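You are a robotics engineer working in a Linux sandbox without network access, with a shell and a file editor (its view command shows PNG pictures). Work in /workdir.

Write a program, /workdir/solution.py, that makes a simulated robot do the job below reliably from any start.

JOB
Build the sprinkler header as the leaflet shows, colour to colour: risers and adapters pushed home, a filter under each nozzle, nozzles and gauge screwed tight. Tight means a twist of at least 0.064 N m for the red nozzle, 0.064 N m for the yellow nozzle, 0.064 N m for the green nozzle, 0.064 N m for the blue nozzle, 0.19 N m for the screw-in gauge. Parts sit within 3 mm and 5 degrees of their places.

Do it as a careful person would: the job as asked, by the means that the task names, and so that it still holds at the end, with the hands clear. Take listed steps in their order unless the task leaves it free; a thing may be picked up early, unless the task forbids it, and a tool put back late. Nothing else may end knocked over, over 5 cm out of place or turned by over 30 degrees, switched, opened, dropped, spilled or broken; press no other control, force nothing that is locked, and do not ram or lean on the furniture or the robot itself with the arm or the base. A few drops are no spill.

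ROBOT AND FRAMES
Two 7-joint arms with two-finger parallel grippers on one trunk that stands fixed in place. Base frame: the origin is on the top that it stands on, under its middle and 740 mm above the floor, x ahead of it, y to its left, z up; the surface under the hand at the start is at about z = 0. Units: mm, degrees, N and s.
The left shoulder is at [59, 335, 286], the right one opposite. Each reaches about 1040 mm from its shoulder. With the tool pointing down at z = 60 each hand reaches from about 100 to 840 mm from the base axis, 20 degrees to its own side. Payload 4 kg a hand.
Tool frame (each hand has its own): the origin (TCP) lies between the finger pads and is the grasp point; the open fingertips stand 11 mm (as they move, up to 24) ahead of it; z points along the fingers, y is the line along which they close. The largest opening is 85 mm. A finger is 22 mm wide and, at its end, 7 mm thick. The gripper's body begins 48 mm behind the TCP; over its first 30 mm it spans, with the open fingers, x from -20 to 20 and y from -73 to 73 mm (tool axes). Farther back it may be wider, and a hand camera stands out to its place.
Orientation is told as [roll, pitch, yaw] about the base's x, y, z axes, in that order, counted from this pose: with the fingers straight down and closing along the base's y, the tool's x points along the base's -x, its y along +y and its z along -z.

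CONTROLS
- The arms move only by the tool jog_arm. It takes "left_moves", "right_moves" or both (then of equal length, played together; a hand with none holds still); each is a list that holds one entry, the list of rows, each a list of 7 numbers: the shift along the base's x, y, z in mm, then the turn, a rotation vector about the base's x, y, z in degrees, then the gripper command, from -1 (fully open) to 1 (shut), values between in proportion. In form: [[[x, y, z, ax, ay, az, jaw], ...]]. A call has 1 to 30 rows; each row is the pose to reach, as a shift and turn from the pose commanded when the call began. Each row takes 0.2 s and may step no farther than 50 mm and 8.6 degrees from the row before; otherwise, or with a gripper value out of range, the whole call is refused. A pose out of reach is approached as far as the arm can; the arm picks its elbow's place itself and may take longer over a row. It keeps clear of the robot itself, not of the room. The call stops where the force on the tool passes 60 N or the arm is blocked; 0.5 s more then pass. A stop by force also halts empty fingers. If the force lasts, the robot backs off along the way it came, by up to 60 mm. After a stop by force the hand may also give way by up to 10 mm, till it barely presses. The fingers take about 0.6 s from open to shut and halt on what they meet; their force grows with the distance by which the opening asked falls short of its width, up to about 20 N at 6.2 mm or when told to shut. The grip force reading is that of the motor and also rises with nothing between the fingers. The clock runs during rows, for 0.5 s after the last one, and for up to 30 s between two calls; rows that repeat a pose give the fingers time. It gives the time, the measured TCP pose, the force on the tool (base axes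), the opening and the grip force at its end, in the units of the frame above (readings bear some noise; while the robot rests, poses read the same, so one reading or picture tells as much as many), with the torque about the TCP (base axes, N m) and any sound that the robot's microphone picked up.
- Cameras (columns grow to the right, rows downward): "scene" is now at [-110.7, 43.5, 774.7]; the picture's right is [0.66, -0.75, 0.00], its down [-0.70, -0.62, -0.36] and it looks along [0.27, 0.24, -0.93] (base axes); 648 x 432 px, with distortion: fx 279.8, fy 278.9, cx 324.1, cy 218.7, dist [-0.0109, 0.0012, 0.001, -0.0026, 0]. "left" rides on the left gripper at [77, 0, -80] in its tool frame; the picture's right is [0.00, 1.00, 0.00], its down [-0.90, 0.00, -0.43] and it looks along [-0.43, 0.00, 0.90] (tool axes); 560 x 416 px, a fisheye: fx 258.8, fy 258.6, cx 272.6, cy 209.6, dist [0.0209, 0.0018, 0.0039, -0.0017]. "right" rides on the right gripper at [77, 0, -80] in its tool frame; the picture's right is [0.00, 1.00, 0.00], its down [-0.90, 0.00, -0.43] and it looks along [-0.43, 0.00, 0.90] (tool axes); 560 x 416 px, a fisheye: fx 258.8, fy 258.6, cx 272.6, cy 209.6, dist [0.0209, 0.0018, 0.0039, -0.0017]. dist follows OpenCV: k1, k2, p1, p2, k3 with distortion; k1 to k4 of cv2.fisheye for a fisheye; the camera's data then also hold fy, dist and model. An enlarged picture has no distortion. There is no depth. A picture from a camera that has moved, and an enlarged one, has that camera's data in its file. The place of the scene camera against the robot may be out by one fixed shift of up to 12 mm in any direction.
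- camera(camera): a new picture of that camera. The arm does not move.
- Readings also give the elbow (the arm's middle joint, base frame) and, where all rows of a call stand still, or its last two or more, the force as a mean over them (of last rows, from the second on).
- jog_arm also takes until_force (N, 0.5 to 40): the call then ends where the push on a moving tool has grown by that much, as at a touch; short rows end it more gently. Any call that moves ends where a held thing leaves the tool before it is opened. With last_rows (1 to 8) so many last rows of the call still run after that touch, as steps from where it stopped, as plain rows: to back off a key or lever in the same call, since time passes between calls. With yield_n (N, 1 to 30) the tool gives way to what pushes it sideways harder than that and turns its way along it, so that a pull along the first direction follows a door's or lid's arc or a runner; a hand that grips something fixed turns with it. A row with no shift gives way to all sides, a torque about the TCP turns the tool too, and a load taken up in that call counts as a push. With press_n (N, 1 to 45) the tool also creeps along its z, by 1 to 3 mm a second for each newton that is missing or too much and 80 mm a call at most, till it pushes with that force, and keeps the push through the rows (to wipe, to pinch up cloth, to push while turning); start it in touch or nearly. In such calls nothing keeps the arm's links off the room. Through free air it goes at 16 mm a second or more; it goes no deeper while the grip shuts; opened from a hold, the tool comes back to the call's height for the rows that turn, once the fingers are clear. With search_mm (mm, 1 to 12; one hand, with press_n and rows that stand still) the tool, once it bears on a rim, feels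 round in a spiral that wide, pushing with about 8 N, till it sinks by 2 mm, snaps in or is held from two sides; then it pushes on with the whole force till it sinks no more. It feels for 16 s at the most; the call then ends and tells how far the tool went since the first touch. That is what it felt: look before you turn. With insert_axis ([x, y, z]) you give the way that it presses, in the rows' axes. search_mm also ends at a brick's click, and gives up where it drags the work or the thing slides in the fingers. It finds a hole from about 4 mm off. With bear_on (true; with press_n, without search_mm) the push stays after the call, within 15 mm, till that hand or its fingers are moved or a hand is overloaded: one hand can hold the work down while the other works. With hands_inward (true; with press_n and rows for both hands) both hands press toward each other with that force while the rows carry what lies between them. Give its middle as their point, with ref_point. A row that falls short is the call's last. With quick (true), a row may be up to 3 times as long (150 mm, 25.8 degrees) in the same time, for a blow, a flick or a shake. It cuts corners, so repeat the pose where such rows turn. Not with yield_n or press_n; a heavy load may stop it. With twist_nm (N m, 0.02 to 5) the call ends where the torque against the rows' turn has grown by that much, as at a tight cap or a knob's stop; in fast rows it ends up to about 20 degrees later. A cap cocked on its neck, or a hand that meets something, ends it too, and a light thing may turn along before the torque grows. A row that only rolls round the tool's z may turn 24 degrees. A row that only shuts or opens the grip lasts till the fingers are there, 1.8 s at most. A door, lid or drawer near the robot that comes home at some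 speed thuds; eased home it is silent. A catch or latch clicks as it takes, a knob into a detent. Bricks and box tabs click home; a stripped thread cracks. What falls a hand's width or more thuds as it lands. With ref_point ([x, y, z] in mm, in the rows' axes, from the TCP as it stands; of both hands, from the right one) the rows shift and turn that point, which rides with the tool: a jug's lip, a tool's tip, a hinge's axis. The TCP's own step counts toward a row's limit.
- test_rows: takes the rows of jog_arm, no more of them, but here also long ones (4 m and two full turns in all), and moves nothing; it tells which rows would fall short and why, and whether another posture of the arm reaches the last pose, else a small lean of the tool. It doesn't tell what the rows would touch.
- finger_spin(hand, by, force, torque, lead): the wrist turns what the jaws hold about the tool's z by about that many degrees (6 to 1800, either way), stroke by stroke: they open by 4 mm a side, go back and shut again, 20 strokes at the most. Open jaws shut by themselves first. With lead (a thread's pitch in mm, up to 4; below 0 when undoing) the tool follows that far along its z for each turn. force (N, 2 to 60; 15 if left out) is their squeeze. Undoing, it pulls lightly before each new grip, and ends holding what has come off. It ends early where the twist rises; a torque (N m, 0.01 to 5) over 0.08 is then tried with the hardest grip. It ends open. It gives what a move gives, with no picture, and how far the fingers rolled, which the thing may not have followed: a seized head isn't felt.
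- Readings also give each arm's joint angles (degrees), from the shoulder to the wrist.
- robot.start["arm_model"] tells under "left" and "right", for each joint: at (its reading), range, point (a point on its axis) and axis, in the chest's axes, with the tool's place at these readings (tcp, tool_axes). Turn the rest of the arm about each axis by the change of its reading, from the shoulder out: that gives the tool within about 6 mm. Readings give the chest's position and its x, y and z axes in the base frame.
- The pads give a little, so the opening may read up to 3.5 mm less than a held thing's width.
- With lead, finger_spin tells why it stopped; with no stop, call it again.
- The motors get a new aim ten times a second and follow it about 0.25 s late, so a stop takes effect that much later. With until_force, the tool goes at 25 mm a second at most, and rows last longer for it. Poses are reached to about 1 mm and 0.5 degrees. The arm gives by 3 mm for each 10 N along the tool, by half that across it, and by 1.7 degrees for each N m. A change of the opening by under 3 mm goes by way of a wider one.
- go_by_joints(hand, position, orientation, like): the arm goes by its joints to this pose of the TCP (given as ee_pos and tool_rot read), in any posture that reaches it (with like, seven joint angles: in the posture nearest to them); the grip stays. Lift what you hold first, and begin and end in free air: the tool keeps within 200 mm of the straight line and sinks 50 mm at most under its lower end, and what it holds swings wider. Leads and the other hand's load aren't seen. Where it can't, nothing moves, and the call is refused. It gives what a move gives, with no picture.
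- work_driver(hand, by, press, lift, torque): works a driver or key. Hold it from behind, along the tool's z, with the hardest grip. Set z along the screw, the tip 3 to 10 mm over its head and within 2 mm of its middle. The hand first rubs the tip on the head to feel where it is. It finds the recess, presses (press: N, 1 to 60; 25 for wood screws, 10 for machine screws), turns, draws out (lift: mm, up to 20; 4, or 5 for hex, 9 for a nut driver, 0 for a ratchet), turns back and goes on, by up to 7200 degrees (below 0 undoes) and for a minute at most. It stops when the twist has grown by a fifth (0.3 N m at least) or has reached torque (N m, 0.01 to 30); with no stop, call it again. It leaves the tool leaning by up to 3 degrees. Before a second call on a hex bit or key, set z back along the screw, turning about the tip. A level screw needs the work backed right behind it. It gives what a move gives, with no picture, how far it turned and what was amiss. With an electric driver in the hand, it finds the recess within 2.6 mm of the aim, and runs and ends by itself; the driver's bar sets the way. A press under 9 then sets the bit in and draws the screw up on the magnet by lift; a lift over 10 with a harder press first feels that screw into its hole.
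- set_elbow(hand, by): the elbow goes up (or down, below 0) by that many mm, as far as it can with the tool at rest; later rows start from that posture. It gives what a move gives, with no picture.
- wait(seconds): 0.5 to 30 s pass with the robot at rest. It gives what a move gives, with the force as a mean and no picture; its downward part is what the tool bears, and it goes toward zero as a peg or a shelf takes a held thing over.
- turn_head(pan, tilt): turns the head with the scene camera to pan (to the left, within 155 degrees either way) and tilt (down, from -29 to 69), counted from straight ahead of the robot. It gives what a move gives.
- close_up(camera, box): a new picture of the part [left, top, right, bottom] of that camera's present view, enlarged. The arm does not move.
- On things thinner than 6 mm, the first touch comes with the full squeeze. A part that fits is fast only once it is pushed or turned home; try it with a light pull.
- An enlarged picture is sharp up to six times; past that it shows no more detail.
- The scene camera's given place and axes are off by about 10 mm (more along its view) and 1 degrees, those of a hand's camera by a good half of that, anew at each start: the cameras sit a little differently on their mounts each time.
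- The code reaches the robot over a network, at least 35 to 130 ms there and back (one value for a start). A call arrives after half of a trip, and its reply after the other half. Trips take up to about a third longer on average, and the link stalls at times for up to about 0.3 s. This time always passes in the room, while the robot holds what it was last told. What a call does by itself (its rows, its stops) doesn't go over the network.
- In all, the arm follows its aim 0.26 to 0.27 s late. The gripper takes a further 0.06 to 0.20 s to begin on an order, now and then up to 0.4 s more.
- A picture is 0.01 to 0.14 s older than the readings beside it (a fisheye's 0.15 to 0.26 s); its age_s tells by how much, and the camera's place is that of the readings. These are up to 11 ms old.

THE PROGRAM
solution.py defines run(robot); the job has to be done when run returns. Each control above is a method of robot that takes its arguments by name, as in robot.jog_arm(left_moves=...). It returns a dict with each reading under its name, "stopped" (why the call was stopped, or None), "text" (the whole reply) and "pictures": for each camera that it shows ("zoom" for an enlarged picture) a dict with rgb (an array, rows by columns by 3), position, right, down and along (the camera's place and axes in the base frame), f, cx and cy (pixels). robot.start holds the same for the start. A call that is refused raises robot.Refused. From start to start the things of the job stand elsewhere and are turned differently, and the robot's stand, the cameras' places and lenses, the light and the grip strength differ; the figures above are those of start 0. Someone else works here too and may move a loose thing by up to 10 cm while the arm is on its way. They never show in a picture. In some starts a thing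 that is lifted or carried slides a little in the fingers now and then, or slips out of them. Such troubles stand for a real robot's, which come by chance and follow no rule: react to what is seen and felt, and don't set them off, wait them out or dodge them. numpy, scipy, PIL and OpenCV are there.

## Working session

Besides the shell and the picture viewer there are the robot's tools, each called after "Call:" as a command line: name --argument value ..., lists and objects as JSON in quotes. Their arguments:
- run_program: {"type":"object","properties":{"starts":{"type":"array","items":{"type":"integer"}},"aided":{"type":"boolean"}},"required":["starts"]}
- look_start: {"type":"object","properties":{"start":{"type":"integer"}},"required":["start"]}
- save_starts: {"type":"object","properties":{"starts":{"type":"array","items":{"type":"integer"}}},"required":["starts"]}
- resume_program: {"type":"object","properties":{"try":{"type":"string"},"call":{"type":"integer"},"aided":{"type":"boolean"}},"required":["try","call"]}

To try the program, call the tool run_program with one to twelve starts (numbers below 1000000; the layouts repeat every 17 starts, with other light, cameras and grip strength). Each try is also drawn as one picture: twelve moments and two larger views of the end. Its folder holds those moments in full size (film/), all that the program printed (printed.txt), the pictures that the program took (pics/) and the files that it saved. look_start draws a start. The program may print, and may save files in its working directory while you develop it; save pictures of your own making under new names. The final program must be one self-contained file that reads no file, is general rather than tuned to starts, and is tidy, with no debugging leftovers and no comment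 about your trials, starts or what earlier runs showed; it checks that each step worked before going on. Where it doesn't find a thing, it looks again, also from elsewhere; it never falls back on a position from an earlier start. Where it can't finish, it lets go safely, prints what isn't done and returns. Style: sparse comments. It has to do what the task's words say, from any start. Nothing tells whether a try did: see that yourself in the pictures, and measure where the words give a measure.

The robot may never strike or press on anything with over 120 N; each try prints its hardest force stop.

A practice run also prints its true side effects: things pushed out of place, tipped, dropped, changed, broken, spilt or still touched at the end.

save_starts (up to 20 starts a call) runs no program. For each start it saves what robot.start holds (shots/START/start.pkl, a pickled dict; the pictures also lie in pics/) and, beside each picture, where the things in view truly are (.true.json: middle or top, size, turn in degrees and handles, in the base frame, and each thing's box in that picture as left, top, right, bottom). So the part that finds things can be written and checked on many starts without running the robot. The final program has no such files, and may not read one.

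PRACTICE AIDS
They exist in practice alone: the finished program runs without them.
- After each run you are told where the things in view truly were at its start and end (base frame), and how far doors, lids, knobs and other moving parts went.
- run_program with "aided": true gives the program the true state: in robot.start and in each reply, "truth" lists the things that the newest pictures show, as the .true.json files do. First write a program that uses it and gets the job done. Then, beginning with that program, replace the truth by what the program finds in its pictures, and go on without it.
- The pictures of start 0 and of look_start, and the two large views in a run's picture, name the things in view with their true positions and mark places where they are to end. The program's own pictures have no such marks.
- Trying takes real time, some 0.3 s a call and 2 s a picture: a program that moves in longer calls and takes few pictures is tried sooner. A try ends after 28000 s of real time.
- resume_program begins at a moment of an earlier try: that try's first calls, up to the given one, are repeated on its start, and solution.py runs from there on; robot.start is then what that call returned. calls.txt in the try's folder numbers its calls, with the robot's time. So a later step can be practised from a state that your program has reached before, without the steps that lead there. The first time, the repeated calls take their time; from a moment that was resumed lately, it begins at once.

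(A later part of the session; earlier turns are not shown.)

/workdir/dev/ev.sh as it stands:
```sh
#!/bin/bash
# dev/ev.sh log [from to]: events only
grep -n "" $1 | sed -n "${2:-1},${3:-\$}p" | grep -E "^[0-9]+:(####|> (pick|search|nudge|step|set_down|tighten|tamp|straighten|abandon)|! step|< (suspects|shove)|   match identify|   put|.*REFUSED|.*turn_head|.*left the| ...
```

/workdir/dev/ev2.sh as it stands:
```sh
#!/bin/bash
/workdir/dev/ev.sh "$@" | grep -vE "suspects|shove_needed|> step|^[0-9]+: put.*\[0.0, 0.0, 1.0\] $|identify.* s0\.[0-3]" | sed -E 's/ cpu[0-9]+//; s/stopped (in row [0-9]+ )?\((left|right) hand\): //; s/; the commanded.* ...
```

Call:
run_program --starts '[26,27,28,29,30,48,32,33]'

```text
start 26: the program ran to its end; ended at 1974 s after 842 calls; force stops 0; side effects: none; picture: runs/029_start26/film.png
truly, at the start (base frame, mm): filter screen middle [246.0, -229.0, 27.0], turned -102.0 degrees; filter screen middle [236.0, -274.0, 27.0], turned -102.0 degrees; filter screen middle [291.0, -239.0, 27.0], turned -102.0 degrees; filter screen middle [281.0, -284.0, 27.0], turned -102.0 degrees; red-collared riser middle [176.0, 430.0, 43.0], turned -121.0 degrees; red spray adapter middle [81.0, 169.0, 24.0], turned -71.0 degrees; red nozzle middle [284.0, 20.0, 13.0], turned -86.0 degrees; yellow-collared riser middle [259.0, 451.0, 52.0], turned -121.0 degrees; yellow spray adapter middle [285.0, 88.0, 24.0], turned -74.0 degrees; yellow nozzle middle [130.0, 106.0, 13.0], turned -67.0 degrees; green-collared riser middle [207.0, 481.0, 61.0], turned -121.0 degrees; green spray adapter middle [170.0, 263.0, 24.0], turned -107.0 degrees; green nozzle middle [266.0, -150.0, 13.0], turned -108.0 degrees; blue-collared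 riser middle [228.0, 399.0, 70.0], turned -121.0 degrees; blue spray adapter middle [190.0, 156.0, 24.0], turned -73.0 degrees; blue nozzle middle [170.0, -42.0, 13.0], turned -69.0 degrees
truly, at the end (base frame, mm): red-collared riser middle [250.0, 150.0, 80.0], turned -152.0 degrees; red spray adapter middle [251.0, 149.0, 122.0], turned -88.0 degrees; red nozzle middle [251.0, 149.0, 149.0], turned -166.0 degrees; yellow-collared riser middle [250.0, 80.0, 89.0], turned 178.0 degrees; yellow spray adapter middle [250.0, 80.0, 140.0], turned -82.0 degrees; yellow nozzle middle [251.0, 80.0, 167.0], turned 140.0 degrees; green-collared riser middle [250.0, 10.0, 98.0], turned -138.0 degrees; green spray adapter middle [250.0, 10.0, 158.0], turned -111.0 degrees; green nozzle middle [250.0, 10.0, 185.0], turned 131.0 degrees; blue-collared riser middle [250.0, -60.0, 107.0], turned -127.0 degrees; blue spray adapter middle [250.0, -60.0, 176.0], turned -89.0 degrees; blue nozzle middle [250.0, -60.0, 203.0], turned -149.0 degrees; screw-in gauge middle [250.0, 220.0, 75.0], turned -128.0 degrees; valve bonnet middle [310.0, -580.0, 80.0], turned -90.0 degrees; locking ring middle [310.0, -580.0, 57.0], turned -90.0 degrees; valve leaflet middle [539.0, -580.0, 133.0], turned -90.0 degrees
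Setback: the left arm did not arrive (stopped (left hand): the held thing left the tool; the commanded pose is now the measured one).
Setback: the green nozzle has been moved.
Setback: the green nozzle has been moved.
The header is built.

start 27: the program ran to its end; ended at 1993 s after 854 calls; force stops 0; side effects: none; picture: runs/029_start27/film.png
truly, at the start (base frame, mm): filter screen middle [114.0, -149.0, 27.0], turned -96.0 degrees; filter screen middle [110.0, -195.0, 27.0], turned -96.0 degrees; filter screen middle [160.0, -154.0, 27.0], turned -96.0 degrees; filter screen middle [156.0, -199.0, 27.0], turned -96.0 degrees; red-collared riser middle [197.0, 464.0, 43.0], turned -87.0 degrees; red spray adapter middle [69.0, 180.0, 24.0], turned -78.0 degrees; red nozzle middle [113.0, -16.0, 13.0], turned -96.0 degrees; yellow-collared riser middle [254.0, 528.0, 52.0], turned -87.0 degrees; yellow spray adapter middle [214.0, 50.0, 24.0], turned -64.0 degrees; yellow nozzle middle [164.0, 210.0, 13.0], turned -51.0 degrees; green-collared riser middle [194.0, 524.0, 61.0], turned -87.0 degrees; green spray adapter middle [100.0, 240.0, 24.0], turned -86.0 degrees; green nozzle middle [98.0, 53.0, 13.0], turned -58.0 degrees; blue-collared riser middle [257.0, 468.0, 70.0], turned -87.0 degrees; blue spray adapter middle [208.0, 301.0, 24.0], turned -67.0 degrees; blue nozzle middle [204.0, -10.0, 13.0], turned -93.0 degrees
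truly, at the end (base frame, mm): red-collared riser middle [250.0, 200.0, 80.0], turned -80.0 degrees; red spray adapter middle [250.0, 200.0, 122.0], turned -113.0 degrees; red nozzle middle [250.0, 200.0, 149.0], turned 168.0 degrees; yellow-collared riser middle [250.0, 130.0, 89.0], turned -152.0 degrees; yellow spray adapter middle [250.0, 130.0, 140.0], turned -58.0 degrees; yellow nozzle middle [250.0, 130.0, 167.0], turned -84.0 degrees; green-collared riser middle [250.0, 60.0, 98.0], turned 158.0 degrees; green spray adapter middle [250.0, 59.0, 158.0], turned -108.0 degrees; green nozzle middle [250.0, 59.0, 185.0], turned 157.0 degrees; blue-collared riser middle [250.0, -10.0, 107.0], turned 175.0 degrees; blue spray adapter middle [249.0, -10.0, 176.0], turned -134.0 degrees; blue nozzle middle [249.0, -10.0, 203.0], turned -138.0 degrees; screw-in gauge middle [250.0, 270.0, 75.0], turned 63.0 degrees; valve bonnet middle [310.0, -530.0, 80.0], turned -90.0 degrees; locking ring middle [310.0, -530.0, 57.0], turned -90.0 degrees; valve leaflet middle [538.0, -530.0, 133.0], turned -90.0 degrees
The header is built.

start 28: the program ran to its end; ended at 1877 s after 782 calls; force stops 0; side effects: none; picture: runs/029_start28/film.png
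truly, at the start (base frame, mm): filter screen middle [202.0, -213.0, 27.0], turned -97.0 degrees; filter screen middle [196.0, -258.0, 27.0], turned -97.0 degrees; filter screen middle [248.0, -218.0, 27.0], turned -97.0 degrees; filter screen middle [242.0, -264.0, 27.0], turned -97.0 degrees; red-collared riser middle [233.0, 337.0, 43.0], turned -86.0 degrees; red spray adapter middle [207.0, 263.0, 24.0], turned -93.0 degrees; red nozzle middle [108.0, -40.0, 13.0], turned -69.0 degrees; yellow-collared riser middle [288.0, 401.0, 52.0], turned -86.0 degrees; yellow spray adapter middle [296.0, 222.0, 24.0], turned -98.0 degrees; yellow nozzle middle [112.0, 41.0, 13.0], turned -110.0 degrees; green-collared riser middle [228.0, 397.0, 61.0], turned -86.0 degrees; green spray adapter middle [49.0, 158.0, 24.0], turned -91.0 degrees; green nozzle middle [62.0, -65.0, 13.0], turned -93.0 degrees; blue-collared riser middle [292.0, 341.0, 70.0], turned -86.0 degrees; blue spray adapter middle [128.0, 138.0, 24.0], turned -61.0 degrees; blue nozzle middle [191.0, 117.0, 13.0], turned -84.0 degrees
truly, at the end (base frame, mm): red-collared riser middle [250.0, 150.0, 80.0], turned -36.0 degrees; red spray adapter middle [250.0, 150.0, 122.0], turned -96.0 degrees; red nozzle middle [250.0, 150.0, 149.0], turned -152.0 degrees; yellow-collared riser middle [250.0, 80.0, 89.0], turned -85.0 degrees; yellow spray adapter middle [250.0, 80.0, 140.0], turned -87.0 degrees; yellow nozzle middle [250.0, 80.0, 167.0], turned 127.0 degrees; green-collared riser middle [250.0, 10.0, 98.0], turned -97.0 degrees; green spray adapter middle [250.0, 10.0, 158.0], turned -105.0 degrees; green nozzle middle [250.0, 10.0, 185.0], turned 114.0 degrees; blue-collared riser middle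 [250.0, -60.0, 107.0], turned -157.0 degrees; blue spray adapter middle [250.0, -59.0, 176.0], turned -78.0 degrees; blue nozzle middle [250.0, -59.0, 203.0], turned 75.0 degrees; screw-in gauge middle [250.0, 220.0, 75.0], turned -113.0 degrees; valve bonnet middle [310.0, -580.0, 80.0], turned -90.0 degrees; locking ring middle [310.0, -580.0, 57.0], turned -90.0 degrees; valve leaflet middle [539.0, -580.0, 133.0], turned -90.0 degrees
The header is built.

start 29: the program ran to its end; ended at 2088 s after 880 calls; force stops 0; side effects: none; picture: runs/029_start29/film.png
truly, at the start (base frame, mm): filter screen middle [110.0, -27.0, 27.0], turned -87.0 degrees; filter screen middle [112.0, -73.0, 27.0], turned -87.0 degrees; filter screen middle [156.0, -25.0, 27.0], turned -87.0 degrees; filter screen middle [158.0, -71.0, 27.0], turned -87.0 degrees; red-collared riser middle [95.0, 570.0, 43.0], turned -99.0 degrees; red spray adapter middle [158.0, 414.0, 24.0], turned -101.0 degrees; red nozzle middle [277.0, 149.0, 13.0], turned -124.0 degrees; yellow-collared riser middle [163.0, 620.0, 52.0], turned -99.0 degrees; yellow spray adapter middle [218.0, 324.0, 24.0], turned -123.0 degrees; yellow nozzle middle [214.0, 251.0, 13.0], turned -103.0 degrees; green-collared riser middle [104.0, 629.0, 61.0], turned -99.0 degrees; green spray adapter middle [278.0, 512.0, 24.0], turned -82.0 degrees; green nozzle middle [129.0, 80.0, 13.0], turned -127.0 degrees; blue-collared riser middle [154.0, 561.0, 70.0], turned -99.0 degrees; blue spray adapter middle [148.0, 347.0, 24.0], turned -113.0 degrees; blue nozzle middle [117.0, 212.0, 13.0], turned -121.0 degrees
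truly, at the end (base frame, mm): filter screen middle [250.0, 140.0, 193.0], turned -29.0 degrees; filter screen middle [250.0, 280.0, 157.0], turned 22.0 degrees; red-collared riser middle [250.0, 350.0, 80.0], turned 175.0 degrees; red spray adapter middle [250.0, 350.0, 122.0], turned -90.0 degrees; red nozzle middle [250.0, 350.0, 149.0], turned 102.0 degrees; yellow-collared riser middle [250.0, 280.0, 89.0], turned -144.0 degrees; yellow spray adapter middle [250.0, 280.0, 140.0], turned -152.0 degrees; yellow nozzle middle [250.0, 280.0, 167.0], turned 11.0 degrees; green-collared riser middle [250.0, 210.0, 98.0], turned 91.0 degrees; green spray adapter middle [250.0, 210.0, 158.0], turned 125.0 degrees; green nozzle middle [250.0, 210.0, 185.0], turned 157.0 degrees; blue-collared riser middle [250.0, 140.0, 107.0], turned 151.0 degrees; blue spray adapter middle [250.0, 140.0, 176.0], turned -109.0 degrees; blue nozzle middle [250.0, 140.0, 203.0], turned 148.0 degrees; screw-in gauge middle [250.0, 420.0, 75.0], turned -116.0 degrees; valve bonnet middle [310.0, -380.0, 80.0], turned -90.0 degrees
The header is built.

start 30: the program ran to its end; ended at 1930 s after 819 calls; force stops 0; side effects: none; picture: runs/029_start30/film.png
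truly, at the start (base frame, mm): filter screen middle [230.0, -239.0, 27.0], turned -67.0 degrees; filter screen middle [248.0, -281.0, 27.0], turned -67.0 degrees; filter screen middle [272.0, -221.0, 27.0], turned -67.0 degrees; filter screen middle [290.0, -263.0, 27.0], turned -67.0 degrees; red-collared riser middle [258.0, 390.0, 43.0], turned -109.0 degrees; red spray adapter middle [214.0, 210.0, 24.0], turned -113.0 degrees; red nozzle middle [50.0, 63.0, 13.0], turned -88.0 degrees; yellow-collared riser middle [334.0, 428.0, 52.0], turned -109.0 degrees; yellow spray adapter middle [294.0, 173.0, 24.0], turned -114.0 degrees; yellow nozzle middle [205.0, 135.0, 13.0], turned -82.0 degrees; green-collared riser middle [277.0, 447.0, 61.0], turned -109.0 degrees; green spray adapter middle [53.0, 218.0, 24.0], turned -55.0 degrees; green nozzle middle [89.0, -29.0, 13.0], turned -84.0 degrees; blue-collared riser middle [315.0, 371.0, 70.0], turned -109.0 degrees; blue spray adapter middle [158.0, 173.0, 24.0], turned -111.0 degrees; blue nozzle middle [194.0, -55.0, 13.0], turned -128.0 degrees
truly, at the end (base frame, mm): filter screen middle [250.0, -60.0, 193.0], turned -61.0 degrees; red-collared riser middle [250.0, 150.0, 80.0], turned -154.0 degrees; red spray adapter middle [250.0, 150.0, 122.0], turned -160.0 degrees; red nozzle middle [250.0, 150.0, 149.0], turned 125.0 degrees; yellow-collared riser middle [250.0, 80.0, 89.0], turned -155.0 degrees; yellow spray adapter middle [250.0, 80.0, 140.0], turned -110.0 degrees; yellow nozzle middle [250.0, 81.0, 167.0], turned 33.0 degrees; green-collared riser middle [250.0, 10.0, 98.0], turned 83.0 degrees; green spray adapter middle [250.0, 10.0, 158.0], turned -103.0 degrees; green nozzle middle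 [250.0, 10.0, 185.0], turned -150.0 degrees; blue-collared riser middle [250.0, -60.0, 107.0], turned -155.0 degrees; blue spray adapter middle [250.0, -60.0, 176.0], turned -115.0 degrees; blue nozzle middle [250.0, -60.0, 203.0], turned 74.0 degrees; screw-in gauge middle [250.0, 220.0, 75.0], turned 93.0 degrees; valve bonnet middle [310.0, -580.0, 80.0], turned -90.0 degrees; locking ring middle [310.0, -580.0, 57.0], turned -90.0 degrees
The header is built.

start 48: the program ran to its end; ended at 1857 s after 791 calls; force stops 0; side effects: none; picture: runs/029_start48/film.png
truly, at the start (base frame, mm): filter screen middle [296.0, -509.0, 27.0], turned -120.0 degrees; filter screen middle [273.0, -549.0, 27.0], turned -120.0 degrees; filter screen middle [336.0, -532.0, 27.0], turned -120.0 degrees; filter screen middle [312.0, -572.0, 27.0], turned -120.0 degrees; red-collared riser middle [72.0, 94.0, 43.0], turned -101.0 degrees; red spray adapter middle [219.0, -175.0, 24.0], turned -128.0 degrees; red nozzle middle [70.0, -251.0, 13.0], turned -101.0 degrees; yellow-collared riser middle [142.0, 142.0, 52.0], turned -101.0 degrees; yellow spray adapter middle [278.0, -254.0, 24.0], turned -97.0 degrees; yellow nozzle middle [143.0, -235.0, 13.0], turned -81.0 degrees; green-collared riser middle [83.0, 153.0, 61.0], turned -101.0 degrees; green spray adapter middle [90.0, -63.0, 24.0], turned -129.0 degrees; green nozzle middle [293.0, -318.0, 13.0], turned -111.0 degrees; blue-collared riser middle [131.0, 83.0, 70.0], turned -101.0 degrees; blue spray adapter middle [169.0, -94.0, 24.0], turned -92.0 degrees; blue nozzle middle [153.0, -192.0, 13.0], turned -84.0 degrees
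truly, at the end (base frame, mm): red-collared riser middle [250.0, -150.0, 80.0], turned -131.0 degrees; red spray adapter middle [250.0, -150.0, 122.0], turned -142.0 degrees; red nozzle middle [250.0, -150.0, 149.0], turned 43.0 degrees; yellow-collared riser middle [250.0, -220.0, 89.0], turned 162.0 degrees; yellow spray adapter middle [250.0, -220.0, 140.0], turned -123.0 degrees; yellow nozzle middle [250.0, -220.0, 167.0], turned 99.0 degrees; green-collared riser middle [250.0, -290.0, 98.0], turned 113.0 degrees; green spray adapter middle [251.0, -290.0, 158.0], turned -63.0 degrees; green nozzle middle [251.0, -290.0, 185.0], turned 107.0 degrees; blue-collared riser middle [250.0, -360.0, 107.0], turned -124.0 degrees; blue spray adapter middle [250.0, -360.0, 176.0], turned 144.0 degrees; blue nozzle middle [250.0, -360.0, 203.0], turned 52.0 degrees; screw-in gauge middle [250.0, -80.0, 75.0], turned 57.0 degrees; valve bonnet middle [310.0, -880.0, 80.0], turned -90.0 degrees; locking ring middle [310.0, -880.0, 57.0], turned -90.0 degrees; filter block middle [329.0, -555.0, 17.0], turned -120.0 degrees
The header is built.

start 32: the program ran to its end; ended at 1850 s after 787 calls; force stops 0; side effects: none; picture: runs/029_start32/film.png
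truly, at the start (base frame, mm): filter screen middle [210.0, -436.0, 27.0], turned -85.0 degrees; filter screen middle [214.0, -482.0, 27.0], turned -85.0 degrees; filter screen middle [256.0, -432.0, 27.0], turned -85.0 degrees; filter screen middle [260.0, -478.0, 27.0], turned -85.0 degrees; red-collared riser middle [203.0, 240.0, 43.0], turned -126.0 degrees; red spray adapter middle [167.0, 33.0, 24.0], turned -98.0 degrees; red nozzle middle [86.0, -212.0, 13.0], turned -102.0 degrees; yellow-collared riser middle [286.0, 253.0, 52.0], turned -126.0 degrees; yellow spray adapter middle [302.0, -179.0, 24.0], turned -65.0 degrees; yellow nozzle middle [176.0, -145.0, 13.0], turned -90.0 degrees; green-collared riser middle [238.0, 289.0, 61.0], turned -126.0 degrees; green spray adapter middle [119.0, 109.0, 24.0], turned -65.0 degrees; green nozzle middle [223.0, -346.0, 13.0], turned -98.0 degrees; blue-collared riser middle [251.0, 205.0, 70.0], turned -126.0 degrees; blue spray adapter middle [103.0, -76.0, 24.0], turned -98.0 degrees; blue nozzle middle [168.0, -264.0, 13.0], turned -120.0 degrees
truly, at the end (base frame, mm): red-collared riser middle [250.0, -50.0, 80.0], turned 163.0 degrees; red spray adapter middle [250.0, -50.0, 122.0], turned -128.0 degrees; red nozzle middle [250.0, -50.0, 149.0], turned 156.0 degrees; yellow-collared riser middle [250.0, -120.0, 89.0], turned -138.0 degrees; yellow spray adapter middle [250.0, -121.0, 140.0], turned -89.0 degrees; yellow nozzle middle [250.0, -121.0, 167.0], turned -160.0 degrees; green-collared riser middle [250.0, -190.0, 98.0], turned 128.0 degrees; green spray adapter middle [250.0, -190.0, 158.0], turned -170.0 degrees; green nozzle middle [250.0, -190.0, 185.0], turned 138.0 degrees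; blue-collared riser middle [250.0, -260.0, 107.0], turned -168.0 degrees; blue spray adapter middle [250.0, -260.0, 176.0], turned -42.0 degrees; blue nozzle middle [250.0, -260.0, 203.0], turned 139.0 degrees; screw-in gauge middle [250.0, 20.0, 75.0], turned 112.0 degrees; valve bonnet middle [310.0, -780.0, 80.0], turned -90.0 degrees; locking ring middle [310.0, -780.0, 57.0], turned -90.0 degrees; filter block middle [264.0, -454.0, 17.0], turned -86.0 degrees
Setback: the blue nozzle has been moved.
The header is built.

start 33: the program ran to its end; ended at 2115 s after 905 calls; force stops 0; side effects: none; picture: runs/029_start33/film.png
truly, at the start (base frame, mm): filter screen middle [138.0, 67.0, 27.0], turned -87.0 degrees; filter screen middle [141.0, 21.0, 27.0], turned -87.0 degrees; filter screen middle [184.0, 70.0, 27.0], turned -87.0 degrees; filter screen middle [187.0, 24.0, 27.0], turned -87.0 degrees; red-collared riser middle [74.0, 678.0, 43.0], turned -99.0 degrees; red spray adapter middle [107.0, 542.0, 24.0], turned -109.0 degrees; red nozzle middle [292.0, 300.0, 13.0], turned -100.0 degrees; yellow-collared riser middle [142.0, 728.0, 52.0], turned -99.0 degrees; yellow spray adapter middle [182.0, 405.0, 24.0], turned -115.0 degrees; yellow nozzle middle [205.0, 350.0, 13.0], turned -98.0 degrees; green-collared riser middle [83.0, 738.0, 61.0], turned -99.0 degrees; green spray adapter middle [162.0, 535.0, 24.0], turned -115.0 degrees; green nozzle middle [208.0, 194.0, 13.0], turned -78.0 degrees; blue-collared riser middle [133.0, 669.0, 70.0], turned -99.0 degrees; blue spray adapter middle [154.0, 477.0, 24.0], turned -58.0 degrees; blue nozzle middle [208.0, 291.0, 13.0], turned -98.0 degrees
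truly, at the end (base frame, mm): red-collared riser middle [250.0, 450.0, 80.0], turned -130.0 degrees; red spray adapter middle [250.0, 450.0, 122.0], turned -143.0 degrees; red nozzle middle [250.0, 450.0, 149.0], turned -123.0 degrees; yellow-collared riser middle [250.0, 380.0, 89.0], turned -100.0 degrees; yellow spray adapter middle [250.0, 380.0, 140.0], turned -176.0 degrees; yellow nozzle middle [250.0, 380.0, 167.0], turned 107.0 degrees; green-collared riser middle [250.0, 310.0, 98.0], turned 140.0 degrees; green spray adapter middle [250.0, 310.0, 158.0], turned -175.0 degrees; green nozzle middle [250.0, 310.0, 185.0], turned 83.0 degrees; blue-collared riser middle [250.0, 240.0, 107.0], turned -172.0 degrees; blue spray adapter middle [250.0, 240.0, 176.0], turned -55.0 degrees; blue nozzle middle [250.0, 239.0, 203.0], turned 164.0 degrees; screw-in gauge middle [250.0, 520.0, 75.0], turned 117.0 degrees; valve bonnet middle [310.0, -280.0, 80.0], turned -90.0 degrees; locking ring middle [310.0, -280.0, 57.0], turned -90.0 degrees; scrap tray middle [190.0, -430.0, 11.0], turned -90.0 degrees
The header is built.
```

```bash
cd /workdir; cp -r dev/src dev/src_029; for s in 26 29; do echo == $s; grep -E "fing |twist_nm" runs/029_start$s/log.txt | sed -E 's/-> .*gap/gap/; s/q \[[^]]*\]//; s/; the commanded.*//' | cut -c1-230 | head -34; done
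```

```text
== 26
  126 t250 r fing  {'by': 720, 'force': 30, 'torque': 0.28, 'lead': 2.0} gap 63.3   ['fingers rolled: 720.0']
  141 t327 r fing  {'by': 720, 'force': 30, 'torque': 0.28, 'lead': 2.0} gap 61.7   ['fingers rolled: 720.0']
  152 t400 r fing  {'by': 720, 'force': 30, 'torque': 0.28, 'lead': 2.0} gap 63.0   ['fingers rolled: 720.0']
  166 t442 r fing  {'by': 720, 'force': 30, 'torque': 0.28, 'lead': 2.0} gap 62.4  the twist at the wrist rose to the torque asked for ['fingers rolled: 143.0']
  168 t444 r jog_ [  0.   0.   0.  -0.  -0. -20.   1.] {'twist_nm': 0.25200000000000006} gap 42.7 q  stopped in row 2 (right hand): the torque grew by the amount asked
  626 t1302 l fing  {'by': 720, 'force': 30, 'torque': 0.076, 'lead': 2.0} gap 37.1   ['fingers rolled: 720.0']
  638 t1364 l fing  {'by': 720, 'force': 30, 'torque': 0.076, 'lead': 2.0} gap 36.0  the twist at the wrist rose to the torque asked for ['fingers rolled: 494.0']
  640 t1366 l jog_ [  0.   0.   0.  -0.  -0. -20.   1.] {'twist_nm': 0.0684} gap 24.1 q  stopped in row 3 (left hand): the torque grew by the amount asked
  682 t1484 r fing  {'by': 720, 'force': 30, 'torque': 0.076, 'lead': 2.0} gap 36.0   ['fingers rolled: 720.0']
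  692 t1549 r fing  {'by': 720, 'force': 30, 'torque': 0.076, 'lead': 2.0} gap 37.3  the twist at the wrist rose to the torque asked for ['fingers rolled: 501.0']
  694 t1551 r jog_ [  0.   0.   0.  -0.  -0. -20.   1.] {'twist_nm': 0.0684} gap 24.2 q  stopped in row 2 (right hand): the torque grew by the amount asked
  745 t1682 l fing  {'by': 720, 'force': 30, 'torque': 0.076, 'lead': 2.0} gap 37.1   ['fingers rolled: 720.0']
  757 t1746 l fing  {'by': 720, 'force': 30, 'torque': 0.076, 'lead': 2.0} gap 37.2  the twist at the wrist rose to the torque asked for ['fingers rolled: 516.0']
  759 t1748 l jog_ [  0.   0.   0.  -0.  -0. -20.   1.] {'twist_nm': 0.0684} gap 24.4 q  stopped in row 3 (left hand): the torque grew by the amount asked
  806 t1867 l fing  {'by': 720, 'force': 30, 'torque': 0.076, 'lead': 2.0} gap 37.1   ['fingers rolled: 720.0']
  818 t1934 l fing  {'by': 720, 'force': 30, 'torque': 0.076, 'lead': 2.0} gap 37.4  the twist at the wrist rose to the torque asked for ['fingers rolled: 506.0']
  820 t1937 l jog_ [  0.   0.   0.  -0.  -0. -20.   1.] {'twist_nm': 0.0684} gap 24.5 q  stopped in row 2 (left hand): the torque grew by the amount asked
== 29
  241 t542 l fing  {'by': 720, 'force': 30, 'torque': 0.28, 'lead': 2.0} gap 63.2   ['fingers rolled: 720.0']
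  255 t617 l fing  {'by': 720, 'force': 30, 'torque': 0.28, 'lead': 2.0} gap 63.8   ['fingers rolled: 720.0']
  267 t699 l fing  {'by': 720, 'force': 30, 'torque': 0.28, 'lead': 2.0} gap 63.2  the twist at the wrist rose to the torque asked for ['fingers rolled: 682.0']
  269 t702 l jog_ [  0.   0.   0.  -0.  -0. -20.   1.] {'twist_nm': 0.25200000000000006} gap 42.5 q  stopped in row 2 (left hand): the torque grew by the amount asked
  668 t1378 l fing  {'by': 720, 'force': 30, 'torque': 0.076, 'lead': 2.0} gap 37.6   ['fingers rolled: 720.0']
  681 t1449 l fing  {'by': 720, 'force': 30, 'torque': 0.076, 'lead': 2.0} gap 37.1  the twist at the wrist rose to the torque asked for ['fingers rolled: 501.0']
  683 t1452 l jog_ [  0.   0.   0.  -0.  -0. -20.   1.] {'twist_nm': 0.0684} gap 24.0 q  stopped in row 3 (left hand): the torque grew by the amount asked
  730 t1607 l fing  {'by': 720, 'force': 30, 'torque': 0.076, 'lead': 2.0} gap 37.7   ['fingers rolled: 720.0']
  740 t1671 l fing  {'by': 720, 'force': 30, 'torque': 0.076, 'lead': 2.0} gap 37.1  the twist at the wrist rose to the torque asked for ['fingers rolled: 472.0']
  742 t1673 l jog_ [  0.   0.   0.  -0.  -0. -20.   1.] {'twist_nm': 0.0684} gap 23.7 q  stopped in row 3 (left hand): the torque grew by the amount asked
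  790 t1808 r fing  {'by': 720, 'force': 30, 'torque': 0.076, 'lead': 2.0} gap 36.4   ['fingers rolled: 720.0']
  801 t1866 r fing  {'by': 720, 'force': 30, 'torque': 0.076, 'lead': 2.0} gap 36.8  the twist at the wrist rose to the torque asked for ['fingers rolled: 502.0']
  803 t1868 r jog_ [  0.   0.   0.  -0.  -0. -20.   1.] {'twist_nm': 0.0684} gap 24.2 q  stopped in row 3 (right hand): the torque grew by the amount asked
  848 t1986 r fing  {'by': 720, 'force': 30, 'torque': 0.076, 'lead': 2.0} gap 37.9   ['fingers rolled: 720.0']
  859 t2052 r fing  {'by': 720, 'force': 30, 'torque': 0.076, 'lead': 2.0} gap 37.6  the twist at the wrist rose to the torque asked for ['fingers rolled: 501.0']
  861 t2054 r jog_ [  0.   0.   0.  -0.  -0. -20.   1.] {'twist_nm': 0.0684} gap 24.3 q  stopped in row 3 (right hand): the torque grew by the amount asked
```

```bash
cd /workdir; for f in runs/029_start*/log.txt; do echo "$f spins $(grep -c 'fing ' $f) proofs $(grep -c twist_nm $f) proofs_ok $(grep twist_nm $f | grep -c torque) refused $(grep -c REFUSED $f) trouble $(grep -c '^! step\|^! prepare' $f) maxF $(grep -oE 'F \[[^]]*\]' $f | tr -d 'F[]' | awk '{m=sqrt($1*$1+$2*$2+$3*$3); if(m>M)M=m}END{print M}') $(grep -oE 'cpu[0-9]+' $f | tail -1)"; done; W=200 dev/ev2.sh runs/029_start26/log.txt | grep -v "^[0-9]*:> pick.*lean0\|set_down" | head -50
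```

```text
runs/029_start26/log.txt spins 12 proofs 5 proofs_ok 5 refused 0 trouble 3 maxF 27.6552 cpu275
runs/029_start27/log.txt spins 11 proofs 5 proofs_ok 5 refused 0 trouble 0 maxF 20.901 cpu239
runs/029_start28/log.txt spins 12 proofs 5 proofs_ok 5 refused 0 trouble 0 maxF 23.7947 cpu196
runs/029_start29/log.txt spins 11 proofs 5 proofs_ok 5 refused 0 trouble 0 maxF 21.4336 cpu356
runs/029_start30/log.txt spins 11 proofs 5 proofs_ok 5 refused 0 trouble 0 maxF 26.1689 cpu217
runs/029_start32/log.txt spins 11 proofs 5 proofs_ok 5 refused 1 trouble 1 maxF 19.1552 cpu208
runs/029_start33/log.txt spins 11 proofs 5 proofs_ok 5 refused 0 trouble 0 maxF 20.1 cpu384
runs/029_start48/log.txt spins 11 proofs 5 proofs_ok 5 refused 0 trouble 0 maxF 20.3049 cpu248
115: put green adapter [168.4 264.9 -0. ] [0.0, 0.0, 1.0] from [173.7 264.5 0. ]
141: put red nozzle [160.3 39.8 0. ] [0.0, 0.0, 1.0] from [283.3 19.2 0. ]
200:> tighten gauge 0
245:> tamp gauge 0
259:> pick Plan(89 left red riser lean-20 sp14 at[180.3 434.9 73.3] to[250.7 149.8 47.5])
358:> pick Plan(43 left green riser lean-4 sp14 at[208.6 482. 107.7] to[249.9 9.9 47.5])
381: 256 t584 l go_b -> [337.4 145.3 201.2] [-0. -3. -152.] F [1. 0.7 -1.1] gap 0.0 q [32 12 1 114 -3 55 -57] the held thing left the tool
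382:! hover: the left arm did not arrive (the held thing left the tool
383:! fit: the left arm did not arrive (the held thing left the tool
384:! step: the left arm did not arrive (the held thing left the tool
389:> search green riser
394: match identify M([255.6 363.6 10.6] ax[0.54, 0.84, 0.04] e0.70 p0.97 r0.00 s1.36)
395: put green riser [255.6 363.6 10.6] [0.54, 0.84, 0.04] 
396:> nudge green riser
409:> search green riser
415: match identify M([263.3 355.2 10.6] ax[0.54, 0.84, 0.04] e0.64 p0.83 r0.00 s1.07)
416: put green riser [263.3 355.2 10.6] [0.54, 0.84, 0.04] 
417:> nudge green riser
430:> search green riser
436: match identify M([275.4 346.6 10.6] ax[0.52, 0.85, 0.04] e0.67 p0.99 r0.00 s1.32)
437: put green riser [275.4 346.6 10.6] [0.52, 0.85, 0.04] 
438:> pick Plan(135 left green riser lean43 sp14 at[320.1 419.5 27.4] to[420.3 439.8 0. ])
465: put green riser [420.3 439.8 0. ] [0.0, 0.0, 1.0] from [276.5 347.9 10.6]
514:> pick Plan(46 left blue riser lean-10 sp14 at[230.5 399.2 126.6] to[249.5 -60.1 47.5])
607:> pick Plan(76 right yellow adapter lean-20 sp14 at[296.1 87.4 45.3] to[250.3 79.8 115.5])
654:> tamp yellow adapter 2
670:> pick Plan(47 right green adapter lean-10 sp14 at[172.7 262.3 44.6] to[249.9 9.9 133.5])
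712:> tamp green adapter 3
1006:> tighten red nozzle 1
1021:> tamp red nozzle 1
1037:> straighten red nozzle 1
1093:> tighten yellow nozzle 2
1106:> tamp yellow nozzle 2
1117:> straighten yellow nozzle 2
1143: put green nozzle [311.9 -167.2 0. ] [0.0, 0.0, 1.0] from [266.5 -149.4 0. ]
1146:! step: the green nozzle has been moved
1156: put green nozzle [339.6 -176.4 0. ] [0.0, 0.0, 1.0] from [311.9 -167.2 0. ]
1159:! step: the green nozzle has been moved
1210:> tighten green nozzle 3
1225:> tamp green nozzle 3
1238:> straighten green nozzle 3
1304:> tighten blue nozzle 4
1319:> tamp blue nozzle 4
1332:> straighten blue nozzle 4
```

View /workdir/runs/029_start26/film.png

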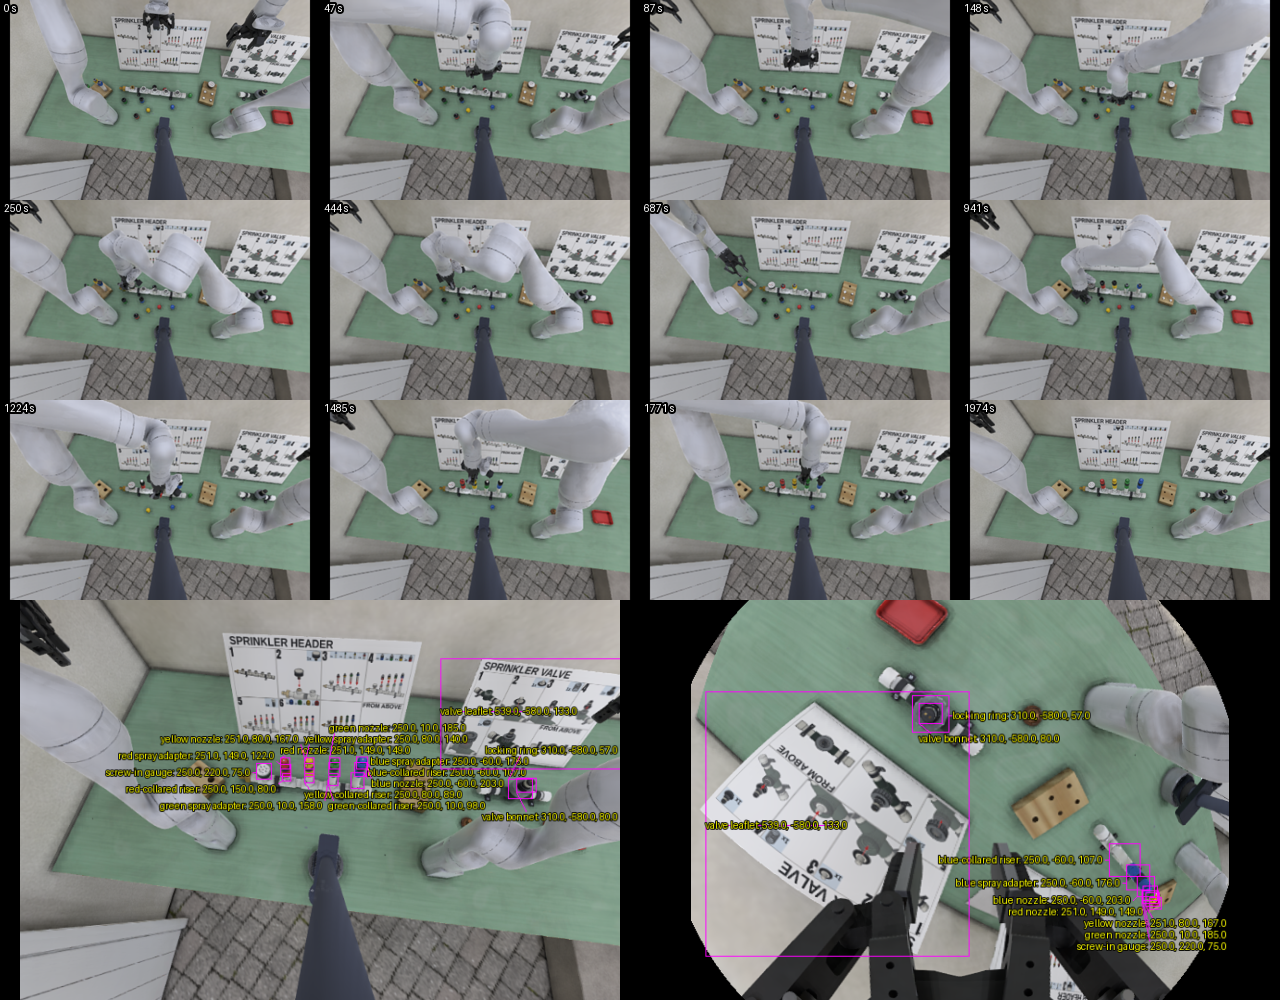

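```bash
cd /workdir; sed -n 394,440p runs/029_start26/log.txt | grep -v "camera\|close_up" | cut -c1-215; grep -A6 REFUSED runs/029_start32/log.txt | cut -c1-200
```

```text
   match identify M([255.6 363.6  10.6] ax[0.54, 0.84, 0.04] e0.70 p0.97 r0.00 s1.36)
   put green riser [255.6 363.6  10.6] [0.54, 0.84, 0.04] 
> nudge green riser cpu115 rss403
< shove_needed [42 True]
< shove_needed [0 False]
< shove_needed [90 False]
< shove_needed [28 True]
  261 t610 l jog_ [0. 0. 0. 0. 0. 0. 1.]  -> [355.2 152.9 205.3] [   0.   -0. -150.] F [0.7 0.3 0.8] gap 0.0 q   
  262 t614 l go_b   -> [300.7 432.7  99.5] [ -0.  -0. -33.] F [0.5 0.6 0.1] gap 0.0 q [ -22   16    2  137   -2   27 -122]  
  263 t617 l jog_ [ -0.3  -0.1 -40.3   0.    0.    0.    1. ] {'until_force': 5} -> [299.7 432.8  60.1] [ -0.  -0. -33.] F [ 0.2  0.3 -0.3] gap 0.0 q   
  264 t618 l jog_ [ 0.7 -0.2 -0.9  0.   0.   0.   1. ]  -> [300.5 432.6  58.7] [ -0.  -0. -33.] F [-0.2  0.8 -0.6] gap 0.0 q   
  265 t620 l jog_ [  0.   0. -12.   0.   0.   0.   1.] {'until_force': 1.5} -> [300.7 432.4  51.4] [ -0.  -0. -33.] F [-0.3  0.5  0.6] gap 0.0 q  stopped in row 6 (left hand): the force on the tool changed by as muc
  266 t625 l jog_ [ 26.  -16.9   0.    0.    0.    0.    1. ] {'press_n': 3, 'insert_axis': [0, 0, -1]} -> [326.7 415.7  46.9] [ -0.  -0. -33.] F [ 0.5 -0.7 -0.2] gap 0.0 q   
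  267 t628 l jog_ [ 0.   0.  53.1  0.   0.   0.   1. ]  -> [327.  415.8 100.2] [ -0.  -0. -33.] F [-0.5  0.2 -0.3] gap 0.0 q   
< nudge True
> search green riser cpu128 rss403
  268 t629 l jog_ [ 0.  0. 80.  0.  0.  0.  1.]  -> [326.  415.4 180.3] [  0.  -0. -33.] F [ 0.2  0.  -0.3] gap 0.0 q   
  269 t631 l go_b   -> [248.  380.1 205.1] [  0.  -0. -60.] F [ 0.8 -1.1  0.8] gap 0.0 q [ -15   -8    0  135    0   53 -104]  
< suspects [[306.5 423.   14.1] [177.5 305.1  79.1]]
   match identify M([263.3 355.2  10.6] ax[0.54, 0.84, 0.04] e0.64 p0.83 r0.00 s1.07)
   put green riser [263.3 355.2  10.6] [0.54, 0.84, 0.04] 
> nudge green riser cpu138 rss403
< shove_needed [42 True]
< shove_needed [0 False]
< shove_needed [28 False]
< shove_needed [15 True]
  272 t652 l jog_ [0. 0. 0. 0. 0. 0. 1.]  -> [248.3 380.2 205. ] [  0.  -0. -60.] F [ 0.  -0.1 -0.1] gap 0.0 q   
  273 t654 l go_b   -> [308.2 424.6  99. ] [ -0.  -0. -33.] F [-0.5 -0.1 -0.4] gap 0.0 q [ -21   17    0  136   -1   27 -125]  
  274 t656 l jog_ [ -0.1  -0.5 -39.8   0.    0.    0.    1. ] {'until_force': 5} -> [308.2 423.2  60.3] [  0.  -0. -33.] F [-1.2  0.  -0.2] gap 0.0 q   
  275 t658 l jog_ [-0.1  0.9 -1.1  0.   0.   0.   1. ]  -> [307.9 424.1  59.4] [  0.  -0. -33.] F [ 0.2 -0.1  0.4] gap 0.0 q   
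  276 t659 l jog_ [  0.   0. -12.   0.   0.   0.   1.] {'until_force': 1.5} -> [307.4 425.   51.1] [  0.  -0. -33.] F [-1.6 -0.3  1. ] gap 0.0 q  stopped in row 7 (left hand): the force on the tool changed by as muc
  277 t665 l jog_ [ 25.2 -16.3   0.    0.    0.    0.    1. ] {'press_n': 3, 'insert_axis': [0, 0, -1]} -> [333.5 408.7  50.4] [  0.  -0. -33.] F [0.4 0.1 2.3] gap 0.0 q   
  278 t667 l jog_ [ 0.   0.  49.6  0.   0.   0.   1. ]  -> [333.1 408.2  99. ] [  0.  -0. -33.] F [0.5 0.2 0.2] gap 0.0 q   
< nudge True
> search green riser cpu148 rss403
  279 t668 l jog_ [ 0.  0. 80.  0.  0.  0.  1.]  -> [333.1 407.8 179.5] [  0.  -0. -33.] F [ 0.4 -0.2  0.5] gap 0.0 q   
  280 t670 l go_b   -> [255.5 371.2 204.6] [  0.  -0. -60.] F [0.2 0.5 0.1] gap 0.0 q [ -10   -7    2  134    0   53 -108]  
< suspects [[315.5 414.6  14.1] [179.9 303.8  79.1]]
   match identify M([275.4 346.6  10.6] ax[0.52, 0.85, 0.04] e0.67 p0.99 r0.00 s1.32)
   put green riser [275.4 346.6  10.6] [0.52, 0.85, 0.04] 
> pick Plan(135 left green riser lean43 sp14 f[-48.6   0.   72.3] at[320.1 419.5  27.4] to[420.3 439.8   0. ] ax[0.0, 0.0, 1.0]) cpu156 rss410
  283 t679 l jog_ [0. 0. 0. 0. 0. 0. 0.]  -> [255.8 371.3 204.5] [  0.  -0. -60.] F [ 0.1  0.3 -0.3] gap 40.9 q   
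  284 t685 l go_b   -> [319.9 419.7  90.2] [   0.  -45. -122.] F [ 0.4 -0.5  0.1] gap 40.9 q [-36  46   0 103 -16  74 -11]  
  330 go_by_joints REFUSED it found no way there; nothing moved [117.9 109.  231.5] [   0.    0. -170.] [ 82.5  22.1   0.   93.2   0.   64.7 -72.5]
  331 t724 r go_b   -> [ 332.1 -456.5  400.3] [-0. -0. 35.] F [-0.4  0.3  0. ] gap 40.9 q [ -26   -2    0   91    0   90 -120]  
  332 t730 r go_b   -> [117.8 109.6  91.4] [  -0.    0. -170.] F [-0.9  1.6 -0.5] gap 40.9 q [ 82  34   0 104   0  42 -72]  
> locate right green adapter cpu130 rss418
  333 camera right 
  334 close_up right 
   match refine M([118.6 109.7   0. ] ax[0.0, 0.0, 1.0] e0.56 p0.97 r0.75 s1.27)
```

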